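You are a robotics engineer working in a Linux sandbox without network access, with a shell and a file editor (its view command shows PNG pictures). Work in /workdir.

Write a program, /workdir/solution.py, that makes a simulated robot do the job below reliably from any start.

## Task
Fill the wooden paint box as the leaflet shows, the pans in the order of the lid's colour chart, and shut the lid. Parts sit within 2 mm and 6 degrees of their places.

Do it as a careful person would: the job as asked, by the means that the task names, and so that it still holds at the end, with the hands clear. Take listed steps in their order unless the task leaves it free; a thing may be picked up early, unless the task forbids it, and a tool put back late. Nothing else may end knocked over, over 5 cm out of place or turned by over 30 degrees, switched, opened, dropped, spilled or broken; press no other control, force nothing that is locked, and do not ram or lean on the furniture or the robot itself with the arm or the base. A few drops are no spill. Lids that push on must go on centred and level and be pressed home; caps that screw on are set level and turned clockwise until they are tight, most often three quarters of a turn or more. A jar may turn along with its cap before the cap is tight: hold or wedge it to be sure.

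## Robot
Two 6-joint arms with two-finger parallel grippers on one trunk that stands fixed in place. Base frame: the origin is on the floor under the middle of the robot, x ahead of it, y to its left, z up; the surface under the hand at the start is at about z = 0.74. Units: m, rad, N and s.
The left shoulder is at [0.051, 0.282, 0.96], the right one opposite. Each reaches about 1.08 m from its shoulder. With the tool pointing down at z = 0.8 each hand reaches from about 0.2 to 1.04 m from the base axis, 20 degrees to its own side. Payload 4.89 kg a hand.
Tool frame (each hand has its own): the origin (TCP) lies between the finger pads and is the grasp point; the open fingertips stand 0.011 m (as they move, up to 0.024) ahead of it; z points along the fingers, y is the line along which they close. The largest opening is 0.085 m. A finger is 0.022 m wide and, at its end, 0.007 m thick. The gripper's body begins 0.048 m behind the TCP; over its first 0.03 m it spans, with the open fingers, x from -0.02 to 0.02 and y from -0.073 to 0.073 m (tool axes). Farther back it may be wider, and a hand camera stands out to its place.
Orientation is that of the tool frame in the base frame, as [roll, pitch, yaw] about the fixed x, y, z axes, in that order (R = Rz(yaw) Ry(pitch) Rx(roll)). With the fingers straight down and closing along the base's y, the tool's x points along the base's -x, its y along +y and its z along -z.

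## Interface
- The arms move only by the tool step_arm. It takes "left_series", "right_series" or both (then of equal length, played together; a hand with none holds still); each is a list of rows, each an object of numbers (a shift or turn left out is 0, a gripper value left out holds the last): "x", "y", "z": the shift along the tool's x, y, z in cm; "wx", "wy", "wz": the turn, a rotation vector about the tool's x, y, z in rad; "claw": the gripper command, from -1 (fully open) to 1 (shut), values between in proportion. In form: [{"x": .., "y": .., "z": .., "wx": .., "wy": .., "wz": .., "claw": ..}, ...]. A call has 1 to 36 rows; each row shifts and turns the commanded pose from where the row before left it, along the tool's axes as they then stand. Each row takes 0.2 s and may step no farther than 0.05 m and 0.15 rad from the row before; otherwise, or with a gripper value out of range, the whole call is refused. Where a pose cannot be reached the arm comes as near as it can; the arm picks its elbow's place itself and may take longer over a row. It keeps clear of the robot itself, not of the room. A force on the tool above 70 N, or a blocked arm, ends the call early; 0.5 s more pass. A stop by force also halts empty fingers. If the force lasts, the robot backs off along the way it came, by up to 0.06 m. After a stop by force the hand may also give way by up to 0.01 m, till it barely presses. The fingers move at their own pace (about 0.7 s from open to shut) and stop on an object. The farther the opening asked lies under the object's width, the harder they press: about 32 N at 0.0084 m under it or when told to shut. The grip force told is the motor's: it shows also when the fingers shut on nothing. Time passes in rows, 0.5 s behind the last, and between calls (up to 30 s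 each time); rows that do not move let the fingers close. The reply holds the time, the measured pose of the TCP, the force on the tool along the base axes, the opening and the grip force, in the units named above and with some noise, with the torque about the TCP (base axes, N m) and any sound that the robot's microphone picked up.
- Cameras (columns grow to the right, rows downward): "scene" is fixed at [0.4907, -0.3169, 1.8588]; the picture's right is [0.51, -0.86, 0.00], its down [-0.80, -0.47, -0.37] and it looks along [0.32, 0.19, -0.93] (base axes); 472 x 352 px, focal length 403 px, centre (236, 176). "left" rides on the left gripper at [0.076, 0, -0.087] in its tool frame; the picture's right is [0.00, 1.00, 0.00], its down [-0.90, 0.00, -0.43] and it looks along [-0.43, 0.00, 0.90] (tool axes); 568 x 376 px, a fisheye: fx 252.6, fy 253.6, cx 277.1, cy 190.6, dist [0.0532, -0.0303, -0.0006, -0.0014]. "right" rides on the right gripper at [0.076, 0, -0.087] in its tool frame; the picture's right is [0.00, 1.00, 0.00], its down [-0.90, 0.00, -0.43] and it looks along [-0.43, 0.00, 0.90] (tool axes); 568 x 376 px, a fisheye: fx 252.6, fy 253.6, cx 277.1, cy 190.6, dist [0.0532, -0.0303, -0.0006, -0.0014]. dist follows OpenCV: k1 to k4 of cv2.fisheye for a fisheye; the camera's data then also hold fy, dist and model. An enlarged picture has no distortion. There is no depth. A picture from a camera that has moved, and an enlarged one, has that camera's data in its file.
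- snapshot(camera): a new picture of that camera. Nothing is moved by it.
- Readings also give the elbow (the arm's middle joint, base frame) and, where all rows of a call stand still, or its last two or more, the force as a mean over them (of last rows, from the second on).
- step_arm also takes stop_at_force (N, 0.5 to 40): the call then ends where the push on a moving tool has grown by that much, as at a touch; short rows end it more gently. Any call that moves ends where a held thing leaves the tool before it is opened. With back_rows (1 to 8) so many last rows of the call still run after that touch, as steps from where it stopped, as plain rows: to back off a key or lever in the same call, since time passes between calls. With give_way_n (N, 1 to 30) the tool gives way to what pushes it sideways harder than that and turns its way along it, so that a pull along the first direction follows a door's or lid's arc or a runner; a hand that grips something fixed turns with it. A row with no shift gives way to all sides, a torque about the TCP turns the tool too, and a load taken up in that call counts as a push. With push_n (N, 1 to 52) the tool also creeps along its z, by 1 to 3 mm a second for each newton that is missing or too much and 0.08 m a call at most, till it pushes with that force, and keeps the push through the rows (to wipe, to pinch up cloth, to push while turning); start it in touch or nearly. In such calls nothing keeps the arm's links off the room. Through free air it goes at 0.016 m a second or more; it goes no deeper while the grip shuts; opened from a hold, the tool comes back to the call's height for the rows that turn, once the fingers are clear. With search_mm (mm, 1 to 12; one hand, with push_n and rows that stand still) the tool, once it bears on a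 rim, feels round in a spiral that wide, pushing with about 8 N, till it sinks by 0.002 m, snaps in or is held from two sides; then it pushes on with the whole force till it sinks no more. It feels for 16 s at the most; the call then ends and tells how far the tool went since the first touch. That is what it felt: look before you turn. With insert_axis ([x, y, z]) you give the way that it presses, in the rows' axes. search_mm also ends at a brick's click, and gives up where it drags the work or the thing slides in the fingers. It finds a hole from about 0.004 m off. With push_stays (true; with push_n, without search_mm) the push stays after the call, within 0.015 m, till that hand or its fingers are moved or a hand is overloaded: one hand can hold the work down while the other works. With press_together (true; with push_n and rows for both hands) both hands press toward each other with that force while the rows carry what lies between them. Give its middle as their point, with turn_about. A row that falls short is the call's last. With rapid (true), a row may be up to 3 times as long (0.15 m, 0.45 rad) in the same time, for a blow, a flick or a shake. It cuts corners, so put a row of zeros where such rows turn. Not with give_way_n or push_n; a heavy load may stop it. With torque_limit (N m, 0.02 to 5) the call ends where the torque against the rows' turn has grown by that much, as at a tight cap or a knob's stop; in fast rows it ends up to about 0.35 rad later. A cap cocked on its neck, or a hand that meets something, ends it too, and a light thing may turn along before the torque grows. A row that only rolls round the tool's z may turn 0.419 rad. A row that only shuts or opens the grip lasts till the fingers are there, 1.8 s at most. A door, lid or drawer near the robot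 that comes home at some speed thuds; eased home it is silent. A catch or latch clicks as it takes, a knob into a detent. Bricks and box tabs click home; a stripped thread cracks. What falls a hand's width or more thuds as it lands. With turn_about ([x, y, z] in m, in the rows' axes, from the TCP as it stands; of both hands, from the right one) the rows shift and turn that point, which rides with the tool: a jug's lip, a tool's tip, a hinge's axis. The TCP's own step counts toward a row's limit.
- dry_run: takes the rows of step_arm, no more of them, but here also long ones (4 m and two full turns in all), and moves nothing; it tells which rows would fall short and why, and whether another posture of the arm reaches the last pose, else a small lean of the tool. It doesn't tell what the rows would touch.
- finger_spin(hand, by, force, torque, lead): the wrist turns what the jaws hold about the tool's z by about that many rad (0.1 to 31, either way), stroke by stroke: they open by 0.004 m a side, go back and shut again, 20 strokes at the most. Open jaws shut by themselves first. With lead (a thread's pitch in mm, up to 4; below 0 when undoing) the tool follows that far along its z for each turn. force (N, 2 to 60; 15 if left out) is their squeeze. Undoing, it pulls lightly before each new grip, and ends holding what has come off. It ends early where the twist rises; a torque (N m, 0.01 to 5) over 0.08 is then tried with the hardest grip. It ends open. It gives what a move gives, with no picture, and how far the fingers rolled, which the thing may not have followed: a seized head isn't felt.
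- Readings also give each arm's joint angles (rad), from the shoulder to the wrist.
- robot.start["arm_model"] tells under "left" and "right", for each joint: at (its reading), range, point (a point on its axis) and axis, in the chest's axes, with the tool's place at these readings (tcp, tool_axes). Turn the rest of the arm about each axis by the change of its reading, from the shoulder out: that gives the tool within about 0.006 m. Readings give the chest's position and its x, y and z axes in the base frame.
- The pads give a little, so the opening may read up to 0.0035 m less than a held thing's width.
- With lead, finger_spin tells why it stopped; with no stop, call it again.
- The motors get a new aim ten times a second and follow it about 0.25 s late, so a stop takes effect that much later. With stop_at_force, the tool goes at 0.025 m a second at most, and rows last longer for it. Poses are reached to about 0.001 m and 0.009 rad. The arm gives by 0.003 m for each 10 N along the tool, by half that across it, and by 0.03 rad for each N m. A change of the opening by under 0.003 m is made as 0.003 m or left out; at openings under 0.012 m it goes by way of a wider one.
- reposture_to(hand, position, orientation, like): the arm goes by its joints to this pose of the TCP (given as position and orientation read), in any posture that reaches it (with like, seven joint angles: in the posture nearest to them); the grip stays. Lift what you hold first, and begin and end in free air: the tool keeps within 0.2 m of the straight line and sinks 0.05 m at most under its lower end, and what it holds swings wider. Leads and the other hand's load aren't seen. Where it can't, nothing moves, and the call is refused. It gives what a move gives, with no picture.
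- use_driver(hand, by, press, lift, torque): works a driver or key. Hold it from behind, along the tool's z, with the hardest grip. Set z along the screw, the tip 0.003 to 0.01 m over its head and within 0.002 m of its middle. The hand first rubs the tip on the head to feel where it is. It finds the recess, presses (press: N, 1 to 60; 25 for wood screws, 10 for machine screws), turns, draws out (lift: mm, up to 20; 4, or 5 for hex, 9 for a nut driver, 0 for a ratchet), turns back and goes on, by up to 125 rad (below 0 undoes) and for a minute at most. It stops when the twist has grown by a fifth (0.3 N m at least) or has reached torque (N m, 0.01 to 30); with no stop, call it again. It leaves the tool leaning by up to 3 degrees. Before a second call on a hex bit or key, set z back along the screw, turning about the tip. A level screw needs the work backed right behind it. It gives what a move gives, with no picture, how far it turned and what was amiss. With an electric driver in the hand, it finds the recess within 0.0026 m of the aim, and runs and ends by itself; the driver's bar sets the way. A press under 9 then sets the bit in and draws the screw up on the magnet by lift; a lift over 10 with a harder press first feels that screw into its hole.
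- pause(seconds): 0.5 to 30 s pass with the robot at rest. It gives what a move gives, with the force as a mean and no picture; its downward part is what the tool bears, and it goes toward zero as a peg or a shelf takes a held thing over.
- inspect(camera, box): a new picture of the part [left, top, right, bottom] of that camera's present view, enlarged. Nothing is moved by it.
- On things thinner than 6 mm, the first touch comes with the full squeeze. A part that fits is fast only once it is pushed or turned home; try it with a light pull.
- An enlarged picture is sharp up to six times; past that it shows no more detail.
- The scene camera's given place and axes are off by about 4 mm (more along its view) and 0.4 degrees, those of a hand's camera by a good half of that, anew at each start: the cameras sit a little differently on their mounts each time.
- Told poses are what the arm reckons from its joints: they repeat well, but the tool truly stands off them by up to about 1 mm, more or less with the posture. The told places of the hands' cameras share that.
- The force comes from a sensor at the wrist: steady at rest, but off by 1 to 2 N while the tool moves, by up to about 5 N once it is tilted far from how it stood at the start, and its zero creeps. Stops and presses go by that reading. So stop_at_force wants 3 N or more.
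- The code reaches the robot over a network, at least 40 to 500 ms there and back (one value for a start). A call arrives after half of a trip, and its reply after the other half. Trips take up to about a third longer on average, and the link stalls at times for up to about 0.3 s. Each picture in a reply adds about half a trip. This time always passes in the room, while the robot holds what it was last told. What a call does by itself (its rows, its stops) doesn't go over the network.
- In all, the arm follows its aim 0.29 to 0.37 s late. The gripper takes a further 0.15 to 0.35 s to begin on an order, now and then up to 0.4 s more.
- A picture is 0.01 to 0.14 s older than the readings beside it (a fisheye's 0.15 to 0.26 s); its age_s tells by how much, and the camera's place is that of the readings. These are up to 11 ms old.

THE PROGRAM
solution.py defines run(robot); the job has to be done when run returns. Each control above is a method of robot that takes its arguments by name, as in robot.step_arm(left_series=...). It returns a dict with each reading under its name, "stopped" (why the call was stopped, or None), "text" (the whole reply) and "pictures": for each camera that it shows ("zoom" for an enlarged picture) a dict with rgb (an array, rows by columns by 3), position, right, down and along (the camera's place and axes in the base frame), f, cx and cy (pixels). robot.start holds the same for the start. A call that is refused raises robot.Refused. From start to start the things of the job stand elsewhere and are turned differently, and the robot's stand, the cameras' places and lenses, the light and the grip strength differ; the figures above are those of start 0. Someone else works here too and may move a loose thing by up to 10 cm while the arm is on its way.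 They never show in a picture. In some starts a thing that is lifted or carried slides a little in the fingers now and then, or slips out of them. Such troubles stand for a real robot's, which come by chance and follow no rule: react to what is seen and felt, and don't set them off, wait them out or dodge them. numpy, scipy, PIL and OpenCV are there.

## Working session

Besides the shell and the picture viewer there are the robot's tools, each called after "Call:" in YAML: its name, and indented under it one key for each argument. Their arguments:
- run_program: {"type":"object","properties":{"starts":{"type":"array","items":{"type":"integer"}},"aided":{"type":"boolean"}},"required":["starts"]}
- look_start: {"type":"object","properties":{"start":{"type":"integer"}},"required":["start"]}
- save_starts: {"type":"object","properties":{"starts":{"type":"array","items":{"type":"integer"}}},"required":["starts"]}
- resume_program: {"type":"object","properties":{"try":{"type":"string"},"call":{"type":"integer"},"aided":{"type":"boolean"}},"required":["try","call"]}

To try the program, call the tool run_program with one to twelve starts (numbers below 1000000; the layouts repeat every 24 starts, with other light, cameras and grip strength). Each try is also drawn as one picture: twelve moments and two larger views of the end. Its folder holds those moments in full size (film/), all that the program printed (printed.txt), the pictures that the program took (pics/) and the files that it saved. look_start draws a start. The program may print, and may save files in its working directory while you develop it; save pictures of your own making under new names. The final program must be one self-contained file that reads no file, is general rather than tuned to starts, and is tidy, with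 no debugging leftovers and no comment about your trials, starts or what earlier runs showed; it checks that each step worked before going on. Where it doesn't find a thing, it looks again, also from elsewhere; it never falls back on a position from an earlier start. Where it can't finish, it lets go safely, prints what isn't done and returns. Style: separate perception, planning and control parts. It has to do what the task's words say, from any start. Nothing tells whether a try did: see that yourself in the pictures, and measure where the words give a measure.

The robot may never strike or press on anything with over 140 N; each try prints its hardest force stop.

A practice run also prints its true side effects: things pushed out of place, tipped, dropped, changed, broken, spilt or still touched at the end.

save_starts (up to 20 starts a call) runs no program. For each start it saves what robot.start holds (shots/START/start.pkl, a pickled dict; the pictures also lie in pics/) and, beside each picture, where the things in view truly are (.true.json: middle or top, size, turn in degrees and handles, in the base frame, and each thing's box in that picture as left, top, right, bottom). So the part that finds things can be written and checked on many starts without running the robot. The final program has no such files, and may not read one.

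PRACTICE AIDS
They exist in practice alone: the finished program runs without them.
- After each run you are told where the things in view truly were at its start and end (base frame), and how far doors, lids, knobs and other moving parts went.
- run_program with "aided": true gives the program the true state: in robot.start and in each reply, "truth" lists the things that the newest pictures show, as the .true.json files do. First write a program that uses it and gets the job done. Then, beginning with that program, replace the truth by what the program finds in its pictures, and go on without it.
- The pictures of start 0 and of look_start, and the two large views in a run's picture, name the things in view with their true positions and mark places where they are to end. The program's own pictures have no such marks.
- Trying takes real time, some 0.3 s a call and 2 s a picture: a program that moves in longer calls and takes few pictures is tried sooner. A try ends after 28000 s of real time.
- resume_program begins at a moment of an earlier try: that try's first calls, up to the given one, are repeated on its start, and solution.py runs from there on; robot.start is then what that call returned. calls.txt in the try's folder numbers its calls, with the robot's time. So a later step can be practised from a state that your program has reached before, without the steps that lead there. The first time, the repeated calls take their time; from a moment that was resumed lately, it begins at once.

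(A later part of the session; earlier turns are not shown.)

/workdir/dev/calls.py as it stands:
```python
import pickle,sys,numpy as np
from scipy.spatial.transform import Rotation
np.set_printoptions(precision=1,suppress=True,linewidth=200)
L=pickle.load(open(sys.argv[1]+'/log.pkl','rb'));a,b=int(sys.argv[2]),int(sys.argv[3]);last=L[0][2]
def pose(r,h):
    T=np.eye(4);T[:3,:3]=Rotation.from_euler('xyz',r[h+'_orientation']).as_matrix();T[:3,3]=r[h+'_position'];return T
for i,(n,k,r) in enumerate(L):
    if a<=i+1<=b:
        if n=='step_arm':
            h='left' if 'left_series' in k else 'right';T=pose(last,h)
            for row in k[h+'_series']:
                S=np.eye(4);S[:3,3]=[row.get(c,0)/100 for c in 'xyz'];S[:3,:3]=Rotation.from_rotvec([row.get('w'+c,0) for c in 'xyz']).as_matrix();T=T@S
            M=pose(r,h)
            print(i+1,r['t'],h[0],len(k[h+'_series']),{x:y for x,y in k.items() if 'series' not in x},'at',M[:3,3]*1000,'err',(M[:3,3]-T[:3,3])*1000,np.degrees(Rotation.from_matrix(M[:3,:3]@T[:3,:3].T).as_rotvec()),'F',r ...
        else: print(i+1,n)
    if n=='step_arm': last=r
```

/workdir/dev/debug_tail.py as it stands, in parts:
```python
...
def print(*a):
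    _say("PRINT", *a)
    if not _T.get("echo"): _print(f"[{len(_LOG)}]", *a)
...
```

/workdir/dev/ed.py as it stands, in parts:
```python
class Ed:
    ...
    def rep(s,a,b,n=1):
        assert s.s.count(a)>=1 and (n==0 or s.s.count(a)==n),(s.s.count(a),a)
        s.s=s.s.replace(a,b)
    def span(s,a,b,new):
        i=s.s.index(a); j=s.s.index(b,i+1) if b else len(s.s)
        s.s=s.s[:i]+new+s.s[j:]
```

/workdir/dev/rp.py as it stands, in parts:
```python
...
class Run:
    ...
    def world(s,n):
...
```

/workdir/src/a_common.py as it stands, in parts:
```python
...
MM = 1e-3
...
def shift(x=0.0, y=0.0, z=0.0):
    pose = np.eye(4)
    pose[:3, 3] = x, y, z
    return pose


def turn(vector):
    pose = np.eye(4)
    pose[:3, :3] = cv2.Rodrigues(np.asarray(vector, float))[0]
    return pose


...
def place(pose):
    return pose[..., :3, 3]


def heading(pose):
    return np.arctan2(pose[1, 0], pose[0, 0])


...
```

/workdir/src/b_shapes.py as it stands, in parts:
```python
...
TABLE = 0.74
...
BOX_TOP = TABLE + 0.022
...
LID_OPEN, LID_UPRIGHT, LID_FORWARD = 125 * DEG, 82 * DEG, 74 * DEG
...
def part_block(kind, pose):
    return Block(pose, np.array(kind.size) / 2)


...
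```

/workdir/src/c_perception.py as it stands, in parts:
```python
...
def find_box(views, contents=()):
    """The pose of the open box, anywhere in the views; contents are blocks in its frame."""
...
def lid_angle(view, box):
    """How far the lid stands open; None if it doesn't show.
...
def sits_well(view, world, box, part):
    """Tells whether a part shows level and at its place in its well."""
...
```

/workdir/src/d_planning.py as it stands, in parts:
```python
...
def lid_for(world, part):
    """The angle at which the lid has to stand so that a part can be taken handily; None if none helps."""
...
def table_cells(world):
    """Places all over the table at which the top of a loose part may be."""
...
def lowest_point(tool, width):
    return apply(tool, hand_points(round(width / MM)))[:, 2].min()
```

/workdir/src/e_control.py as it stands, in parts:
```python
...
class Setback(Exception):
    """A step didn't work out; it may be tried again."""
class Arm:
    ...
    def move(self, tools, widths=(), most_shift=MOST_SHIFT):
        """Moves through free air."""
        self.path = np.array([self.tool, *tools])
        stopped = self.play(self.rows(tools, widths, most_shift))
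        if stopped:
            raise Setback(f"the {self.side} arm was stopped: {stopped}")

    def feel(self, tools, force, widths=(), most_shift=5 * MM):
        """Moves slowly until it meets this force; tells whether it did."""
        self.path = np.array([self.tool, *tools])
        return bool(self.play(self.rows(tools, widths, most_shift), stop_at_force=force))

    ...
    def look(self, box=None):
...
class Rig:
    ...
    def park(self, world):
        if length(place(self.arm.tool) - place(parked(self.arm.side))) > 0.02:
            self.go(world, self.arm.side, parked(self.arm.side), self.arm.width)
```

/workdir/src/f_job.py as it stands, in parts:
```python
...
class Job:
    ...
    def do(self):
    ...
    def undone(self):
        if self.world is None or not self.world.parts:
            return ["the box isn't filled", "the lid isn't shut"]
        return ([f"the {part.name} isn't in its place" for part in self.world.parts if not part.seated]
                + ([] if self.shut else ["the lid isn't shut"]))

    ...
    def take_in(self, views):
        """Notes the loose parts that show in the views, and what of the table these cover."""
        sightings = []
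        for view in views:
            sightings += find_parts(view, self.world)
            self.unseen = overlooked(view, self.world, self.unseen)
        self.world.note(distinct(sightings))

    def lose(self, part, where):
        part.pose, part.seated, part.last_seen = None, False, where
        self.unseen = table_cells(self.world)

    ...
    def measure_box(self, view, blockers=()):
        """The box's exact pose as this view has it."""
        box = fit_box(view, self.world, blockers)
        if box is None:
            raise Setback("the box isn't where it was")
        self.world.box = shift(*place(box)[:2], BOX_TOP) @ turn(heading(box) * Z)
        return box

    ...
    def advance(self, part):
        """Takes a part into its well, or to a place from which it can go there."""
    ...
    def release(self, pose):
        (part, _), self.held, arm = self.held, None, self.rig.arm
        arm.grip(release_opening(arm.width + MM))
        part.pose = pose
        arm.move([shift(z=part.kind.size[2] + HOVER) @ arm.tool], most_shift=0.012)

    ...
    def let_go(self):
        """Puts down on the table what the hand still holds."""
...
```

```bash
cd /workdir && cat src/e_control.py src/f_job.py; cat dev/debug_tail.py dev/build.sh
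```

```text
# ----------------------------------------------------------------------------
# Control
# ----------------------------------------------------------------------------

class Setback(Exception):
    """A step didn't work out; it may be tried again."""


class Arm:
    """One arm with its gripper and its camera."""

    CLOSE_UP, FINGERS = [170, 80, 390, 300], [140, 110, 420, 340]
    MOST_ROWS, MOST_SHIFT, MOST_TURN = 36, 0.045, 0.145

    def __init__(self, robot, side):
        self.robot, self.side = robot, side
        model, picture = robot.start["arm_model"][side], robot.start["pictures"][side]
        axes = Rotation.from_matrix(np.transpose(model["tool_axes"])).as_matrix()
        tool = frame(axes, robot.start[f"{side}_position"])
        self.mount = self.told_mount = inverse(tool) @ camera_pose(picture)
        self.balance = white_balance(picture)
        self.read(robot.start)
        self.path = self.tool[None]

    def read(self, reply):
        axes = Rotation.from_euler("xyz", reply[f"{self.side}_orientation"]).as_matrix()
        self.tool = frame(axes, reply[f"{self.side}_position"])
        self.width = reply[f"{self.side}_width"]
        self.force = np.array(reply[f"{self.side}_contact_force"])

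    def play(self, rows, **options):
        """Plays rows; tells why they were stopped, or None."""
        for first in range(0, len(rows), self.MOST_ROWS):
            try:
                reply = self.robot.step_arm(**{f"{self.side}_series": rows[first:first + self.MOST_ROWS]}, **options)
            except self.robot.Refused as refusal:
                raise Setback(f"a move was refused: {refusal}") from refusal
            self.read(reply)
            if "left the tool" in (reply["stopped"] or ""):
                raise Setback("a part slipped out of the fingers")
            if reply["stopped"]:
                return reply["stopped"]
        return None

    @staticmethod
    def claw(width):
        return {} if width is None else {"claw": float(np.clip(1 - 2 * width / WIDE_OPEN, -1, 1))}

    def rows(self, tools, widths, most_shift):
        """The rows that lead through the poses and then let the arm come to rest."""
        rows = []
        for start, end, width in zip([self.tool, *tools], tools, itertools.chain(widths, itertools.repeat(None))):
            way = inverse(start) @ end
            count = int(max(length(place(way)) / most_shift, length(turn_vector(way)) / self.MOST_TURN)) + 1
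            rotation = turn_vector(way) / count
            for i in range(count):
                step = np.r_[100 * apply(turn(-i * rotation), place(way) / count), rotation]
                rows.append(dict(zip(("x", "y", "z", "wx", "wy", "wz"), step.tolist()), **self.claw(width)))
        return rows + [{"x": 0.0}] * 2

    def move(self, tools, widths=(), most_shift=MOST_SHIFT):
        """Moves through free air."""
        self.path = np.array([self.tool, *tools])
        stopped = self.play(self.rows(tools, widths, most_shift))
        if stopped:
            raise Setback(f"the {self.side} arm was stopped: {stopped}")

    def feel(self, tools, force, widths=(), most_shift=5 * MM):
        """Moves slowly until it meets this force; tells whether it did."""
        self.path = np.array([self.tool, *tools])
        return bool(self.play(self.rows(tools, widths, most_shift), stop_at_force=force))

    def wiggle_down(self):
        """Feels round for the hole on whose rim the held part bears, and pushes it in."""
        self.play([{"x": 0.0}] * 3, push_n=10, search_mm=3, insert_axis=(-self.tool[2, :3]).tolist())

    def shortly_before(self):
        """Where the tool was when what stopped it happened: the arm runs on for about two rows."""
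        nearest = np.abs(self.path - self.tool).sum(axis=(1, 2)).argmin()
        return place(self.path[max(nearest - 2, 0)])

    def grip(self, width):
        self.play([self.claw(width)])

    def look(self, box=None):
        if box is None:
            picture = self.robot.snapshot(camera=self.side)["pictures"][self.side]
        else:
            picture = self.robot.inspect(camera=self.side, box=box)["pictures"]["zoom"]
        self.tool = frame((camera_pose(picture) @ inverse(self.told_mount))[:3, :3], place(self.tool))
        hand = [block.grown(0.7 * MM).moved(self.tool) for block in hand_blocks(self.width)[:-1]]
        return View(picture, self.tool @ self.mount, self.balance, self.tool, hand)

    def look_at(self, kind):
        """A view that takes in a part of this kind at the fingertips."""
        return self.look(None if kind is BRUSH else self.CLOSE_UP)

    def calibrate(self):
        """Finds how the camera sits on its mount, unless that is known by now."""
        if self.mount is self.told_mount:
            mount = calibrated_mount(self.look(self.FINGERS), self.width)
            self.mount = self.mount if mount is None else mount


class Rig:
    """Both arms; one works while the other is parked."""

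    def __init__(self, robot):
        self.arms = {side: Arm(robot, side) for side in SIDES}
        self.arm = self.arms["left"]

    def tools(self):
        return {side: arm.tool for side, arm in self.arms.items()}

    def glide(self, side, goal):
        """Moves an arm straight to a pose, high above everything."""
        self.arm = self.arms[side]
        self.arm.move(between(stance(side, self.arm.tool), stance(side, goal), 0.04, 0.14), [WIDE_OPEN])

    def go(self, world, side, goal, width, load=None):
        """Moves an arm to a pose by a clear way; empty fingers open or shut to the width meanwhile."""
        if side != self.arm.side:
            self.park(world)
            self.arm = self.arms[side]
        route = Space(world, side).route(self.arm.tool, goal, width, load)
        if route is None:
            raise Setback(f"the {side} arm has no clear way")
        self.arm.move(route, [] if load else [width])
        return self.arm

    def go_to_any(self, world, choices, width):
        """Moves an arm to the first of the choices that it has a way to; None if there is none."""
        for side, tool in itertools.islice(choices, 5):
            if Space(world, side).route(self.arms[side].tool, tool, width) is not None:
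                return self.go(world, side, tool, width)
        return None

    def park(self, world):
        if length(place(self.arm.tool) - place(parked(self.arm.side))) > 0.02:
            self.go(world, self.arm.side, parked(self.arm.side), self.arm.width)


# ----------------------------------------------------------------------------
# The job
# ----------------------------------------------------------------------------

class Job:
    TRIES = 8
    SQUEEZE = 9 * MM

    def __init__(self, robot):
        self.robot, self.rig = robot, Rig(robot)
        self.world = None
        self.unseen = None
        self.held = None
        self.shut = False

    def do(self):
        self.persist(self.survey, lambda: self.world is not None and self.world.parts)
        for part in self.world.parts:
            self.persist(lambda: self.advance(part),
                         lambda: part.pose is not None and lid_for(self.world, part) == LID_OPEN)
        for _ in range(3):
            for part in self.world.parts:
                self.persist(lambda: self.advance(part), lambda: part.seated)
            if self.check_box():
                return self.persist(self.shut_lid, lambda: self.shut)
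        raise Setback("the parts don't stay in their wells")

    def persist(self, step, done):
        """Repeats a step until it has worked."""
        for _ in range(self.TRIES):
            if done():
                return
            try:
                self.let_go()
                step()
            except Setback as setback:
                print(f"Trying again: {setback}.")
        if not done():
            raise Setback("a step failed time and again")

    def undone(self):
        if self.world is None or not self.world.parts:
            return ["the box isn't filled", "the lid isn't shut"]
        return ([f"the {part.name} isn't in its place" for part in self.world.parts if not part.seated]
                + ([] if self.shut else ["the lid isn't shut"]))

    # --- Finding things ---

    def sweep(self, leaflet):
        """Views of the whole table from above."""
        views = []
        self.rig.glide("right", parked("right"))
        for side in SIDES:
            for tool in survey_poses(side, leaflet):
                self.rig.glide(side, tool)
                self.rig.arm.calibrate()
                views.append(self.rig.arm.look())
            self.rig.glide(side, parked(side))
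        return views

    def survey(self):
        first = [View(picture, camera_pose(picture), white_balance(picture))
                 for picture in self.robot.start["pictures"].values()]
        views = self.sweep(find_leaflet(first))
        leaflet, box = find_leaflet(first + views), find_box(views)
        if leaflet is None or box is None:
            raise Setback("the box or the leaflet doesn't show")
        world = self.world = World(*table_borders(first + views), leaflet, box)
        paints = read_chart(first + views, box, world.lid) or self.read_chart()
        wells = [(f"{paint} pan", PAN, well) for paint, well in zip(paints, PAN_WELLS)]
        wells += [(kind.name, kind, well) for kind, well in OTHER_WELLS.items()]
        behind_lid = apply(box, [0, 0.16, 0])
        world.parts = [Part(name, kind, shift(*well, kind.size[2] / 2 - kind.well_depth), behind_lid)
                       for name, kind, well in wells]
        self.unseen = table_cells(world)
        self.take_in(views)

    def read_chart(self):
        lid = lid_pose(self.world.box, self.world.lid)
        view = self.look_at(apply(lid, patch(0.09, 0.06, -2 * MM)), -lid[:3, 2])
        paints = view and read_chart([view], self.world.box, self.world.lid)
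        self.rig.park(self.world)
        if not paints:
            raise Setback("the colour chart can't be read")
        return paints

    def look_at(self, points, facing=Z):
        """A view of these points; None if no hand gets to see them."""
        arm = self.rig.go_to_any(self.world, plan_looks(self.world, points, self.rig.tools(), facing), WIDE_OPEN)
        return arm and arm.look()

    def take_in(self, views):
        """Notes the loose parts that show in the views, and what of the table these cover."""
        sightings = []
        for view in views:
            sightings += find_parts(view, self.world)
            self.unseen = overlooked(view, self.world, self.unseen)
        self.world.note(distinct(sightings))

    def lose(self, part, where):
        part.pose, part.seated, part.last_seen = None, False, where
        self.unseen = table_cells(self.world)

    def look_around(self, part):
        """Looks from three sides at where a part was last; tells whether it shows there, however it lies."""
        spot, views = np.r_[part.last_seen[:2], BOX_TOP] + patch(0.01, 0.01), []
        for way in heading(self.rig.arm.tool) + np.array([0, 120, 240]) * DEG:
            view = self.look_at(spot, unit(np.array([np.cos(way), np.sin(way), 1.4])))
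            if view:
                views.append(view)
                self.take_in([view])
            if part.pose is not None:
                return True
        part.pose = find_fallen(views, self.world, part)
        part.seated = part.pose is not None and self.world.in_well(part, part.pose)
        return part.pose is not None

    def search(self, part):
        """Looks from one place after another, outward from where the part was, and behind the lid."""
        if self.look_around(part):
            return
        for radius, lid in ((0.15, self.world.lid), (0.15, LID_UPRIGHT), (2, LID_OPEN), (2, LID_UPRIGHT)):
            cells = self.unseen[length(self.unseen - part.last_seen) < radius]
            if len(cells):
                self.swing_lid(lid)
            while len(cells):
                cell = cells[length(cells - part.last_seen).argmin()]
                cells = cells[length(cells - cell) > 0.025]
                view = self.look_at(cell + patch(0.02, 0.02))
                if view:
                    self.take_in([view])
                    cells = overlooked(view, self.world, cells)
                if part.pose is not None:
                    return
        self.lose(part, part.last_seen)
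        raise Setback(f"the {part.name} doesn't show")

    def measure_box(self, view, blockers=()):
        """The box's exact pose as this view has it."""
        box = fit_box(view, self.world, blockers)
        if box is None:
            raise Setback("the box isn't where it was")
        self.world.box = shift(*place(box)[:2], BOX_TOP) @ turn(heading(box) * Z)
        return box

    # --- Moving parts ---

    def advance(self, part):
        """Takes a part into its well, or to a place from which it can go there."""
        if part.pose is None:
            self.search(part)
            return
        self.swing_lid(lid_for(self.world, part) or self.world.lid)
        transfer = self.aim(part)
        self.pick(part, transfer)
        if transfer.spot is None:
            self.seat(part, transfer)
        else:
            self.set_down(transfer.spot)
        part.misses.clear()

    def aim(self, part):
        """Brings a hand above a part and looks where exactly it lies; tells how to take it."""
        for _ in range(4):
            before, transfer = part.pose, plan_transfer(self.world, part)
            if transfer is None:
                self.lose(part, place(before))
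                raise Setback(f"no hand gets at the {part.name}")
            side, grasp = transfer[:2]
            part.misses.append((side, before @ grasp.tool))
            arm = self.rig.go(self.world, side, approach(before @ grasp.tool)[0], grasp.opening)
            part.pose = find_again(arm.look_at(part.kind), self.world, part)
            if part.pose is None:
                self.lose(part, place(before))
                raise Setback(f"the {part.name} isn't where it was")
            change = inverse(before) @ part.pose
            if (length(place(change)) < 8 * MM and abs(heading(change)) < 10 * DEG
                    and pick_cost(Space(self.world, side, part), part.kind, part.pose, grasp) < np.inf):
                return transfer
            part.misses.pop()
        raise Setback(f"the {part.name} doesn't keep its place")

    def pick(self, part, transfer):
        arm, grasp, pose = self.rig.arm, transfer.grasp, part.pose
        tool = pose @ grasp.tool
        arm.move([approach(tool)[0], tool @ shift(z=-0.02)], most_shift=0.015)
        if arm.feel([tool @ shift(z=-0.017), tool], 5) and length(place(arm.tool) - place(tool)) > 2 * MM:
            arm.move(approach(tool)[:1])
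            self.lose(part, place(pose))
            raise Setback(f"the fingers met something at the {part.name}")
        arm.grip(min(grasp.width - self.SQUEEZE, min(part.kind.size[:2]) - 2 * MM))
        if not min(part.kind.size[:2]) - 5 * MM < arm.width < grasp.width + 3 * MM:
            arm.grip(grasp.opening)
            arm.move(approach(tool)[:1])
            raise Setback(f"the fingers didn't get the {part.name}")
        part.pose, self.held = None, (part, grasp)
        arm.move(lift(tool, part.kind, pose), most_shift=0.015)

    def carry(self, target):
        """Carries the held part to above its target."""
        part, grasp = self.held
        hover = descent(target @ grasp.tool, part.kind.size[2])[0]
        load = part_block(part.kind, inverse(grasp.tool))
        return self.rig.go(self.world, self.rig.arm.side, hover, grasp.width, load)

    def release(self, pose):
        (part, _), self.held, arm = self.held, None, self.rig.arm
        arm.grip(release_opening(arm.width + MM))
        part.pose = pose
        arm.move([shift(z=part.kind.size[2] + HOVER) @ arm.tool], most_shift=0.012)

    def set_down(self, spot):
        arm, tool = self.carry(spot), spot @ self.held[1].tool
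        hover = arm.tool
        arm.feel([shift(z=0.02) @ tool, shift(z=-0.5 * MM) @ tool], 4, most_shift=3 * MM)
        if place(arm.tool)[2] > place(tool)[2] + 0.011:
            arm.move([hover])
            self.take_in([arm.look()])
            raise Setback("something lies where the part was to go")
        self.release(spot)

    def seat(self, part, transfer):
        kind, arm = part.kind, self.carry(self.world.box @ transfer.seat)
        for _ in range(3):
            view = arm.look_at(kind)
            held = fit_held(view, kind, transfer.grasp)
            if held is None:
                raise Setback(f"the {part.name} doesn't show between the fingers")
            box = self.measure_box(view, [part_block(kind, view.tool @ held).grown(MM)])
            tool = box @ transfer.seat @ inverse(held)
            tool = shift(z=max(place(box)[2] + 0.5 * MM - lowest_point(tool, arm.width), -0.5 * MM)) @ tool
            mouth = box @ shift(z=kind.well_depth) @ transfer.seat @ inverse(held)
            arm.move([shift(z=0.012) @ mouth, shift(z=4 * MM) @ mouth], most_shift=8 * MM)
            if arm.feel([shift(z=3 * MM) @ mouth, tool], 8, most_shift=2 * MM):
                if place(arm.tool)[2] > place(tool)[2] + 2 * MM:
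                    arm.wiggle_down()
            if place(arm.tool)[2] < place(tool)[2] + 3 * MM:
                break
            arm.move([view.tool], most_shift=0.012)
        else:
            raise Setback(f"the {part.name} doesn't go into its well")
        self.release(self.world.box @ transfer.seat)
        view = arm.look_at(kind)
        part.seated = sits_well(view, self.world, self.measure_box(view), part)
        if not part.seated:
            self.lose(part, place(part.pose))
            raise Setback(f"the {part.name} doesn't sit well")

    def let_go(self):
        """Puts down on the table what the hand still holds."""
        if self.held is None:
            return
        (part, grasp), arm = self.held, self.rig.arm
        arm.grip(0)
        if arm.width < 5 * MM:
            self.held = None
            return self.lose(part, arm.shortly_before())
        spot = plan_spot(self.world, part, arm.side, grasp, arm.tool @ inverse(grasp.tool))
        if spot is None:
            raise Setback(f"there is no room to put the {part.name} down")
        self.set_down(spot)

    # --- The box and its lid ---

    def check_box(self):
        """Looks whether every part still sits in its well."""
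        view = self.look_at(apply(self.world.box, patch(0.11, 0.07, 0.01)))
        box = self.measure_box(view)
        for part in self.world.parts:
            if not sits_well(view, self.world, box, part):
                self.lose(part, place(box @ part.seat))
        return all(part.seated for part in self.world.parts)

    def lead_lid(self, goal):
        """Leads the lid by its free edge, held loosely between the fingers."""
        swing = next(plan_swings(self.world, goal), None)
        if swing is None:
            raise Setback("no hand gets at the lid")
        arm = self.rig.go(self.world, swing.side, swing.tools[0], swing.widths[0])
        arm.move([swing.tools[0], swing.tools[1] @ shift(z=-0.03)], most_shift=0.015)
        blocked = arm.feel(swing.tools[1:-1], 10, swing.widths[1:-1], 8 * MM)
        arm.move([arm.tool @ shift(z=-STAND_OFF)], most_shift=8 * MM)
        angle = lid_angle(arm.look(), self.world.box)
        self.world.lid = goal if angle is None else angle
        if blocked:
            raise Setback("the lid doesn't give way")

    def swing_lid(self, goal):
        if abs(self.world.lid - goal) > 5 * DEG:
            self.lead_lid(goal)
        if abs(self.world.lid - goal) > 5 * DEG:
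            raise Setback("the lid doesn't stand as it should")

    def shut_lid(self):
        self.swing_lid(0)
        top = apply(self.world.box, [0, -0.06, 2 * LID.half[2]])
        arm = self.rig.go_to_any(self.world, plan_presses(self.world, top, self.rig.tools()), 0)
        if arm is None:
            raise Setback("no hand gets at the lid")
        above = arm.tool
        gap = lowest_point(above, 0) - top[2]
        arm.feel([shift(z=-gap - 4 * MM) @ above], 6, most_shift=2 * MM)
        self.shut = lowest_point(arm.tool, 0) < top[2] + 1.5 * MM
        arm.move([above])


def run(robot):
    job = Job(robot)
    try:
        job.do()
    except Setback as setback:
        print(f"Giving up: {setback}.")
        job.let_go()
    if job.world:
        job.rig.park(job.world)
    print("Not done: " + "; ".join(job.undone()) + "." if job.undone() else "The box is filled and shut.")


# ======== debug harness (development builds only) ========
import pickle as _pickle, time as _time, traceback as _tb
_LOG, _T = [], {"t": 0.0, "truth": {}}
_LINES = []
def _say(*a):
    _LINES.append(f"[{len(_LOG)} {_T['t']:.0f}s] " + " ".join(str(x) for x in a))
    if _T.get("echo"): _print(_LINES[-1])
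_print = print
def print(*a):
    _say("PRINT", *a)
    if not _T.get("echo"): _print(f"[{len(_LOG)}]", *a)
def _six(p):
    return "(%s | %s)" % (" ".join(f"{v:.1f}" for v in place(p) / MM), " ".join(f"{v:.1f}" for v in turn_vector(p) / DEG))
class _Recorder:
    def __init__(self, robot):
        self._r, self.start, self.Refused = robot, robot.start, robot.Refused
        self._keep("start", {}, robot.start)
    def _keep(self, name, args, reply):
        r = dict(reply)
        r["pictures"] = {c: {k: v for k, v in p.items() if k != "rgb"} for c, p in (reply.get("pictures") or {}).items()}
        _LOG.append((name, args, r))
        _T["t"] = reply.get("t", _T["t"])
        for t in reply.get("truth") or []:
            _T["truth"][t["name"]] = t
        if reply.get("stopped"): _say("STOP", reply["stopped"][11:70])
        for l in (reply.get("text") or "").split("\n"):
            if l.startswith("heard"): _say(l)
    def __getattr__(self, name):
        def call(**args):
            reply = getattr(self._r, name)(**args)
            self._keep(name, args, reply)
            if _T["t"] > 900 or _T.get("search") and len(_LOG) > _T["search"] + 45: raise RuntimeError("debug abort")
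            return reply
        return call
_FITS = []
_fit = fit
def fit(*a, **k):
    r = _fit(*a, **k); _FITS.append((a, r)); del _FITS[:-60]; return r
def _trace(owner, name, show):
    old = owner[name] if isinstance(owner, dict) else getattr(owner, name)
    def new(*a, **k):
        del _FITS[:]
        r = old(*a, **k)
        _say(name, show(r, *a))
        if _T.get("hook"): _T["hook"](name, a, r)
        return r
    owner.__setitem__(name, new) if isinstance(owner, dict) else setattr(owner, name, new)
def _before(owner, name, show):
    old = getattr(owner, name)
    def new(*a, **k):
        _say(name.upper(), show(*a))
        return old(*a, **k)
    setattr(owner, name, new)
def _sup(): return "sup " + " ".join(f"{r.support:.2f}" for _, r in _FITS[:2]) + (f" max {max(r.support for _, r in _FITS):.2f}" if len(_FITS) > 2 else "")
def _xy(p): return f"{place(p)[0]/MM:.1f},{place(p)[1]/MM:.1f},{place(p)[2]/MM:.1f}@{heading(p)/DEG:.1f}"
_G = globals()
_trace(_G, "calibrated_mount", lambda r, v, w: _sup() + (" None" if r is None else _six(inverse(inverse(v.tool) @ v.pose) @ r)))
_trace(_G, "find_box", lambda r, *a: r is not None and _xy(r))
_trace(_G, "read_chart", lambda r, *a: "usual" if r == list(PAINTS) else r)
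_trace(_G, "fit_box", lambda r, v, w, *a: _sup() + (" None" if r is None else " " + _six(inverse(w.box) @ r) + " " + _xy(r)))
_trace(_G, "fit_held", lambda r, v, k, g: _sup() + (" None" if r is None else " " + _six(g.tool @ r)))
_trace(_G, "sits_well", lambda r, v, w, b, p: f"{p.name} {r} " + _sup() + " " + _six(inverse(b @ p.seat) @ _FITS[0][1].pose))
_trace(_G, "lid_angle", lambda r, *a: f"{r and r/DEG} " + _sup())
_trace(_G, "distinct", lambda r, *a: "; ".join(f"{s.name} {_xy(s.pose)} q{s.quality:.0f}" for s in r))
_before(Job, "pick", lambda j, p, t: f"{p.name} {t.side} tilt {np.arccos(-t.grasp.tool[2,2])/DEG:.0f} w{t.grasp.width/MM:.0f} o{t.grasp.opening/MM:.0f} {'fetch' if t.spot is not None else ''}")
_before(Job, "release", lambda j, p: f"off {_six(inverse(p @ j.held[1].tool) @ j.rig.arm.tool)} w {j.rig.arm.width/MM:.1f} F {j.rig.arm.force}")
_before(Job, "lead_lid", lambda j, g: f"{j.world.lid/DEG:.0f} -> {g/DEG:.0f}")
_before(Job, "search", lambda j, p: _T.update(search=len(_LOG)) or f"{p.name} {p.last_seen.round(3)}")
_trace(Job, "search", lambda r, j, p: _T.update(search=0) or _xy(p.pose))
_trace(_G, "find_fallen", lambda r, *a: (_sup() if _FITS else "") + (" None" if r is None else f" {_xy(r)} tilt {np.arccos(r[2,2])/DEG:.0f}"))
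_trace(Arm, "wiggle_down", lambda r, a: " / ".join(l for l in _LOG[-1][2]["text"].split("\n") if not l.startswith(("left_", "right_", "chest", "t:", "left j", "right j"))))
_run = run
def run(robot):
    t = _time.process_time()
    try:
        _run(_Recorder(robot))
    except Exception:
        print(_tb.format_exc()[-25 if 'debug abort' in _tb.format_exc() else -700:])
    finally:
        if not _T.get("echo"):
            _pickle.dump(_LOG, open("log.pkl", "wb"))
            open("trace.txt", "w").write("\n".join(_LINES) + "\n")
        _print(f"cpu {_time.process_time() - t:.0f}s sim {_T['t']:.0f}s calls {len(_LOG)}")
#!/bin/bash
cd /workdir
python3 - "$1" <<'P'
import glob,sys
s="\n\n\n".join(open(f).read().strip("\n") for f in sorted(glob.glob('src/*.py')))+"\n"
if sys.argv[1]=='debug': s+=open('dev/debug_tail.py').read()
open('solution.py','w').write(s); compile(s,'solution.py','exec'); print(s.count("\n"),'lines')
P
```

```bash
cd /workdir && ls runs | tail -20; tail -15 runs/010_start2/trace.txt; python3 dev/calls.py 010_start2 215 260 | tail -20; cat /tmp/a.txt
```

```text
003_start22
004_start15
005_start2
006_start2
007_start7
008_start7
009_start5
010_start2
010_start5
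010_start6
010_start9
[253 569s] sits_well pink pan True sup 1.00 (0.1 -0.1 -0.0 | -0.0 -0.0 0.2)
[253 569s] sits_well purple pan True sup 1.00 (0.6 0.2 -0.0 | -0.0 0.0 0.2)
[253 569s] sits_well blue pan True sup 1.00 (-0.4 -0.3 -0.0 | 0.0 -0.0 -0.5)
[253 569s] sits_well teal pan True sup 1.00 (-0.5 -0.0 0.0 | 0.0 -0.0 0.0)
[253 569s] sits_well green pan True sup 1.00 (-0.4 -0.2 0.0 | 0.0 -0.0 0.0)
[253 569s] sits_well brown pan True sup 1.00 (-0.5 -0.5 0.0 | 0.0 -0.0 0.2)
[253 569s] sits_well black pan True sup 1.00 (0.7 -0.5 -0.0 | 0.0 0.0 0.1)
[253 569s] sits_well wax block True sup 1.00 (-0.7 0.2 0.0 | -0.0 -0.0 0.1)
[253 569s] sits_well water cup True sup 0.83 (0.5 0.3 0.0 | 0.0 -0.0 0.0)
[253 569s] sits_well brush True sup 0.83 (0.3 -1.0 0.0 | 0.0 0.0 0.1)
[253 569s] LEAD_LID 84 -> 0
[258 593s] heard: click
[259 593s] lid_angle -0.9023151940004845 sup 0.87 0.86 max 0.87
[261 601s] STOP stopped in row 19 (right hand): the force on the tool changed by as much as was asked; the commanded pose now lies on the row's line, as far along as the tool got
[263 606s] PRINT The box is filled and shut.
0 F:yellL50w38c8 pinkR25w38c4 F:blacL20w43c7 wax L25w24c7 LID0l10 12
1 LID82r20 F:red L50w46c23 LID125r20 LID0r20 11
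2 greeL30w38c4 F:wax L20w42c2 LID0l20 7
3 F:red L45w26c7 greeL25w38c3 browL30w38c4 LID0l0 10
4 LID82l20 F:yellL20w46c8 LID125l20 F:red L45w38c7 blacL30w38c6 LID0l20 16
5 LID0l20 5
6 oranR25w38c4 greeR30w38c4 wateR25w44c3 LID0l0 11
7 yellR35w38c7 F:red L30w26c4 blacL30w38c8 LID0l0 8
8 F:pinkL10w26c1 blueL30w38c4 LID0l10 9Traceback (most recent call last):
  File "/workdir/dev/calls.py", line 4, in <module>
    L=pickle.load(open(sys.argv[1]+'/log.pkl','rb'));a,b=int(sys.argv[2]),int(sys.argv[3]);last=L[0][2]
                  ~~~~^^^^^^^^^^^^^^^^^^^^^^^^^^^^^
FileNotFoundError: [Errno 2] No such file or directory: '010_start2/log.pkl'
```

```bash
cd /workdir && cat dev/calls.py; python3 dev/calls.py runs/010_start2 253 264 | cut -c1-220; cat runs/010_start2/trace.txt | cut -c1-170 | head -60
```

```text
import pickle,sys,numpy as np
from scipy.spatial.transform import Rotation
np.set_printoptions(precision=1,suppress=True,linewidth=200)
L=pickle.load(open(sys.argv[1]+'/log.pkl','rb'));a,b=int(sys.argv[2]),int(sys.argv[3]);last=L[0][2]
def pose(r,h):
    T=np.eye(4);T[:3,:3]=Rotation.from_euler('xyz',r[h+'_orientation']).as_matrix();T[:3,3]=r[h+'_position'];return T
for i,(n,k,r) in enumerate(L):
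    if a<=i+1<=b:
        if n=='step_arm':
            h='left' if 'left_series' in k else 'right';T=pose(last,h)
            for row in k[h+'_series']:
                S=np.eye(4);S[:3,3]=[row.get(c,0)/100 for c in 'xyz'];S[:3,:3]=Rotation.from_rotvec([row.get('w'+c,0) for c in 'xyz']).as_matrix();T=T@S
            M=pose(r,h)
            print(i+1,r['t'],h[0],len(k[h+'_series']),{x:y for x,y in k.items() if 'series' not in x},'at',M[:3,3]*1000,'err',(M[:3,3]-T[:3,3])*1000,np.degrees(Rotation.from_matrix(M[:3,:3]@T[:3,:3].T).as_rotvec()),'F',r[h+'_contact_force'],'w',r[h+'_width'],r[h+'_grasp_force'],(r['stopped'] or '')[11:18])
        else: print(i+1,n)
    if n=='step_arm': last=r
253 snapshot
254 577.2 r 23 {} at [852.1 -51.6 982.8] err [0.  0.1 0. ] [-0.  -0.   0.1] F [0.6, -0.3, 1.1] w 0.0312 0.0 
255 578.9 r 5 {} at [853.2 -47.2 968.7] err [-0.3 -0.3 -0. ] [-0.1 -0.1 -0. ] F [0.4, -0.4, 1.9] w 0.0312 0.1 
256 589.6 r 36 {'stop_at_force': 10} at [ 823.3 -151.8  799. ] err [-0.3 -1.  -0.3] [0.2 0.1 0. ] F [-1.2, -4.1, 1.8] w 0.0832 1.8 
257 591.0 r 3 {'stop_at_force': 10} at [ 824.  -150.2  794.4] err [ 0.2 -0.1  0.2] [-0.1  0.1 -0.1] F [-1.9, -5.1, 1.9] w 0.0832 2.9 
258 593.3 r 8 {} at [ 819.6 -163.1  836.9] err [-0.3  2.   0.2] [ 0.3 -0.2  0.2] F [0.3, -0.2, 0.8] w 0.0825 0.1 
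259 snapshot
260 596.2 r 8 {} at [ 862.8 -176.4  833. ] err [-0.4 -0.5 -0.4] [ 0.1 -0.  -0.3] F [-0.1, 0.7, 0.1] w 0.0 29.7 
261 600.6 r 19 {'stop_at_force': 6} at [ 863.5 -176.1  802.7] err [0.7 0.3 3.3] [0. 0. 0.] F [0.1, 0.3, 1.5] w 0.0 26.6 row 19 
262 602.0 r 3 {} at [ 862.8 -176.2  832.7] err [ 0.   0.2 -0.3] [0. 0. 0.] F [-0.2, 0.3, 0.3] w 0.0 29.3 
263 606.2 r 17 {} at [ 400.  -419.6  999.2] err [ 0.   0.4 -0.8] [ 0.1 -0.1 -0.3] F [0.2, 0.6, 0.7] w 0.0 29.3 
[4 5s] calibrated_mount sup 1.00(0.8 -0.3 1.7 | 0.0 0.0 0.1)
[18 22s] calibrated_mount sup 1.00(4.3 -1.1 -2.3 | 0.0 0.0 0.1)
[30 37s] find_box 879.3,-119.5,762.0@-16.1
[30 37s] read_chart usual
[30 37s] distinct pink pan 655.8,118.3,748.0@137.8 q437; brush 859.9,-403.1,747.0@-91.3 q429; black pan 659.9,-36.0,748.0@31.3 q412; red pan 692.8,-251.3,748.0@56.2 q400;
[32 63s] distinct yellow pan 715.6,220.6,748.0@152.1 q636
[32 63s] PICK yellow pan left tilt 0 w38 o50 
[38 74s] fit_held sup 1.00 (0.8 0.0 1.7 | 0.0 1.3 0.3)
[38 74s] fit_box sup 1.00 1.00 (0.8 0.9 0.1 | 0.0 0.0 0.3) 880.4,-118.9,762.1@-15.8
[40 79s] RELEASE off (-1.2 0.0 0.2 | -0.1 1.3 -0.0) w 37.9 F [0.1 0.2 0.7]
[43 82s] fit_box sup 1.00 1.00 (0.1 -0.1 0.3 | 0.0 0.0 0.0) 880.4,-118.9,762.3@-15.8
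[43 82s] sits_well yellow pan True sup 0.97 (0.3 -0.0 0.0 | -0.0 -0.0 0.2)
[46 91s] distinct orange pan 688.5,-318.2,748.0@101.3 q768
[46 91s] PICK orange pan right tilt 0 w38 o50 
[52 102s] fit_held sup 0.96 (0.3 0.0 0.4 | 0.0 0.7 -0.1)
[52 102s] fit_box sup 0.95 0.95 (0.0 -0.2 -0.3 | 0.1 0.2 -0.2) 880.4,-119.1,761.7@-16.0
[54 106s] RELEASE off (-0.6 -0.3 0.3 | -0.1 0.9 -0.0) w 37.9 F [0.4 0.2 2.7]
[57 109s] fit_box sup 0.89 0.89 (-0.1 0.3 -0.2 | 0.0 0.2 0.0) 880.3,-118.8,761.8@-16.0
[57 109s] sits_well orange pan True sup 1.00 (-0.3 -0.4 0.0 | -0.0 -0.0 0.2)
[59 113s] distinct red pan 693.2,-249.5,748.0@56.8 q767
[59 113s] PICK red pan right tilt 0 w38 o50 
[65 124s] fit_held sup 1.00 (-0.1 -0.0 0.6 | -0.0 -1.5 0.1)
[65 124s] fit_box sup 0.82 0.83 (0.4 0.0 -0.4 | -0.0 0.1 0.0) 880.7,-118.9,761.6@-16.0
[67 129s] RELEASE off (-0.8 0.0 -0.3 | -0.0 1.8 -0.1) w 37.9 F [-0.5  0.1  2.8]
[70 132s] fit_box sup 0.84 0.84 (-0.3 -0.4 -0.4 | 0.0 0.1 0.0) 880.3,-119.2,761.6@-16.0
[70 132s] sits_well red pan True sup 1.00 (0.4 0.2 0.0 | -0.0 -0.0 0.1)
[72 137s] distinct pink pan 657.2,118.2,748.0@137.7 q769
[72 137s] PICK pink pan right tilt 5 w38 o50 
[78 149s] fit_held sup 0.96 (0.6 0.0 0.5 | 0.0 1.6 0.0)
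[78 149s] fit_box sup 0.84 0.84 (0.0 0.2 -0.0 | 0.1 0.2 0.1) 880.3,-119.0,762.0@-15.9
[80 154s] RELEASE off (-1.8 -0.2 -0.4 | -0.0 1.9 -0.1) w 37.9 F [ 0.3 -0.1  3.8]
[83 157s] fit_box sup 0.82 0.82 (0.0 -0.2 0.0 | 0.1 0.2 0.0) 880.3,-119.2,762.0@-15.9
[83 157s] sits_well pink pan True sup 0.93 (0.3 -0.3 0.0 | -0.0 -0.0 -0.0)
[85 161s] distinct purple pan 577.6,-363.6,748.0@168.3 q650
[85 161s] PICK purple pan right tilt 10 w38 o50 
[90 170s] STOP stopped in row 4 (right hand): the held thing left the tool; the commanded pose is now the measured one
[90 170s] PRINT Trying again: the right arm was stopped: stopped in row 4 (right hand): the held thing left the tool; the commanded pose is now the measured one.
[91 172s] SEARCH purple pan [ 0.665 -0.285  0.816]
[93 174s] distinct brown pan 610.4,-274.3,748.0@132.8 q531; purple pan 603.2,-339.3,748.0@168.1 q414; teal pan 634.9,-198.5,748.0@12.7 q316; black pan 660.3,-33.5,748.0@3
[95 180s] distinct water cup 770.0,-413.7,751.0@0.0 q452; purple pan 603.5,-338.4,748.0@168.4 q405; brown pan 611.1,-273.7,748.0@133.1 q374; teal pan 635.3,-197.9,748.0@1
[97 188s] distinct water cup 769.2,-413.0,751.0@0.0 q448; brush 859.1,-401.8,747.0@-90.8 q439; brown pan 609.7,-273.2,748.0@132.9 q428; purple pan 602.6,-337.9,748.0@169.
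[97 188s] find_fallen sup 0.89 0.89 max 0.90 603.2,-338.6,748.6@168.2 tilt 1
[97 188s] search 602.6,-337.9,748.0@169.0
[99 205s] distinct purple pan 603.5,-338.5,748.0@168.2 q769
[99 205s] PICK purple pan right tilt 10 w38 o50 
[105 216s] fit_held sup 0.94 (0.4 0.0 0.3 | 0.0 1.5 0.3)
[105 216s] fit_box sup 0.87 0.86 (0.2 0.2 -0.2 | 0.1 0.2 -0.3) 880.5,-119.0,761.8@-16.2
[107 221s] RELEASE off (-1.0 0.2 -0.5 | -0.2 1.9 0.2) w 37.9 F [-0.8  0.3  3.6]
[110 224s] fit_box sup 0.90 0.90 (0.1 -0.0 -0.3 | 0.1 0.2 0.1) 880.6,-119.1,761.7@-16.1
[110 224s] sits_well purple pan True sup 0.82 (0.1 -0.0 0.0 | -0.0 -0.0 0.1)
[112 229s] distinct blue pan 638.2,201.2,748.0@61.3 q769
[112 229s] PICK blue pan right tilt 0 w38 o50 
[118 240s] fit_held sup 1.00 (-0.1 -0.0 -0.0 | -0.0 -0.8 0.3)
[118 240s] fit_box sup 0.84 0.83 (-0.1 -0.1 -0.1 | 0.1 0.0 0.1) 880.5,-119.1,761.9@-16.0
[120 245s] RELEASE off (-0.0 0.1 0.1 | -0.2 0.8 0.3) w 37.9 F [ 0.9 -0.3  1.9]
[123 248s] fit_box sup 0.92 0.92 (-0.3 0.2 -0.6 | -0.0 0.0 0.0) 880.3,-118.8,761.4@-16.0
[123 248s] sits_well blue pan True sup 1.00 (-0.1 0.1 0.0 | -0.0 -0.0 -0.4)
[125 251s] distinct teal pan 635.3,-198.5,748.0@12.7 q757
[125 251s] PICK teal pan right tilt 0 w38 o50 
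[131 262s] fit_held sup 1.00 (-0.1 -0.0 0.6 | 0.0 -1.3 -0.2)
```

```bash
cd /workdir && cat dev/ed.py && cat > /tmp/e1.py <<'EOF'
import sys; sys.path.insert(0,'dev')
from ed import Ed
with Ed('src/f_job.py') as e:
    e.span('    def do(self):', '    def undone(self):', '''    def do(self):
        self.persist(self.survey)
        for part in self.world.parts:
            self.persist(self.bring_out, part)
        for _ in range(3):
            for part in self.world.parts:
                self.persist(self.put_in, part)
            self.persist(self.check_box)
            if all(part.seated for part in self.world.parts):
                return self.persist(self.shut_lid)
        raise Setback("the parts don't stay in their wells")

    def persist(self, step, *arguments):
        """Repeats a step until it tells that it is done."""
        for _ in range(self.TRIES):
            try:
                self.let_go()
                if step(*arguments):
                    return
            except Setback as setback:
                print(f"Trying again: {setback}.")
        raise Setback("a step failed time and again")

    def withdraw(self):
        """Takes the hands clear; what is still held is first lowered onto whatever is below."""
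        arm = self.rig.arm
        if self.held:
            arm.feel([shift(z=TABLE - place(arm.tool)[2]) @ arm.tool], 4)
            self.release(None)
        if self.world:
            self.rig.park(self.world)

''')
    e.rep('''        self.unseen = table_cells(world)
        self.take_in(views)
''','''        self.unseen = table_cells(world)
        self.take_in(views)
        return True
''')
    e.rep('''        if box is None:
            raise Setback("the box isn't where it was")
        self.world.box = shift(*place(box)[:2], BOX_TOP) @ turn(heading(box) * Z)
        return box

    # --- Moving parts ---

''','''        if box is None:
            self.search_box()
            raise Setback("the box isn't where it was")
        self.world.box = shift(*place(box)[:2], BOX_TOP) @ turn(heading(box) * Z)
        return box

    def search_box(self):
        """Draws the hand back step by step until the box shows."""
        arm = self.rig.arm
        contents = [part_block(part.kind, part.seat) for part in self.world.parts if part.seated]
        for _ in range(3):
            arm.move([arm.tool @ shift(z=-0.05)], most_shift=0.015)
            box = find_box([arm.look()], contents)
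            if box is not None:
                self.world.box = box
                return

    # --- Moving parts ---

    def bring_out(self, part):
        """Sees to it that a part lies where it can be taken while the lid is wide open."""
        if part.seated or part.pose is not None and lid_for(self.world, part) == LID_OPEN:
            return True
        self.advance(part)
        return False

    def put_in(self, part):
        if not part.seated:
            self.advance(part)
        return part.seated

''')
    e.rep('''        box = self.measure_box(view)
        for part in self.world.parts:
            if not sits_well(view, self.world, box, part):
                self.lose(part, place(box @ part.seat))
        return all(part.seated for part in self.world.parts)
''','''        if view is None:
            raise Setback("no hand gets a look into the box")
        box = self.measure_box(view)
        for part in self.world.parts:
            if not sits_well(view, self.world, box, part):
                self.lose(part, place(box @ part.seat))
        return True
''')
    e.rep('''        angle = lid_angle(arm.look(), self.world.box)
''','''        self.robot.pause(seconds=2)
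        angle = lid_angle(arm.look(), self.world.box)
''')
    e.rep('''        self.shut = lowest_point(arm.tool, 0) < top[2] + 1.5 * MM
        arm.move([above])
''','''        self.shut = lowest_point(arm.tool, 0) < top[2] + 2.5 * MM
        arm.move([above])
        return self.shut
''')
    e.rep('''    try:
        job.do()
    except Setback as setback:
        print(f"Giving up: {setback}.")
        job.let_go()
    if job.world:
        job.rig.park(job.world)
''','''    for step in (job.do, job.withdraw):
        try:
            step()
        except Setback as setback:
            print(f"Giving up: {setback}.")
''')
    e.rep("TRIES = 8","TRIES = 10")
EOF
python3 /tmp/e1.py && dev/build.sh debug; cat /tmp/a.txt
```

```text
class Ed:
    def __init__(s,p): s.p='/workdir/'+p; s.s=open(s.p).read()
    def __enter__(s): return s
    def __exit__(s,t,*a):
        if t is None: open(s.p,'w').write(s.s)
    def rep(s,a,b,n=1):
        assert s.s.count(a)>=1 and (n==0 or s.s.count(a)==n),(s.s.count(a),a)
        s.s=s.s.replace(a,b)
    def span(s,a,b,new):
        i=s.s.index(a); j=s.s.index(b,i+1) if b else len(s.s)
        s.s=s.s[:i]+new+s.s[j:]
1976 lines
0 F:yellL50w38c8 pinkR25w38c4 F:blacL20w43c7 wax L25w24c7 LID0l10 12
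1 LID82r20 F:red L50w46c23 LID125r20 LID0r20 11
2 greeL30w38c4 F:wax L20w42c2 LID0l20 7
3 F:red L45w26c7 greeL25w38c3 browL30w38c4 LID0l0 10
4 LID82l20 F:yellL20w46c8 LID125l20 F:red L45w38c7 blacL30w38c6 LID0l20 16
5 LID0l20 5
6 oranR25w38c4 greeR30w38c4 wateR25w44c3 LID0l0 11
7 yellR35w38c7 F:red L30w26c4 blacL30w38c8 LID0l0 8
8 F:pinkL10w26c1 blueL30w38c4 LID0l10 9
9 F:pinkL10w26c0 LID0r20 6
10 LID82l20 F:blueL10w38c0 LID125l20 F:blacL20w26c3 wax L25w24c3 wateL25w44c3 LID0l0 15
11 F:yellL45w38c7 red L25w38c3 wax L35w24c6 LID0r10 5
12 LID0r20 3
```

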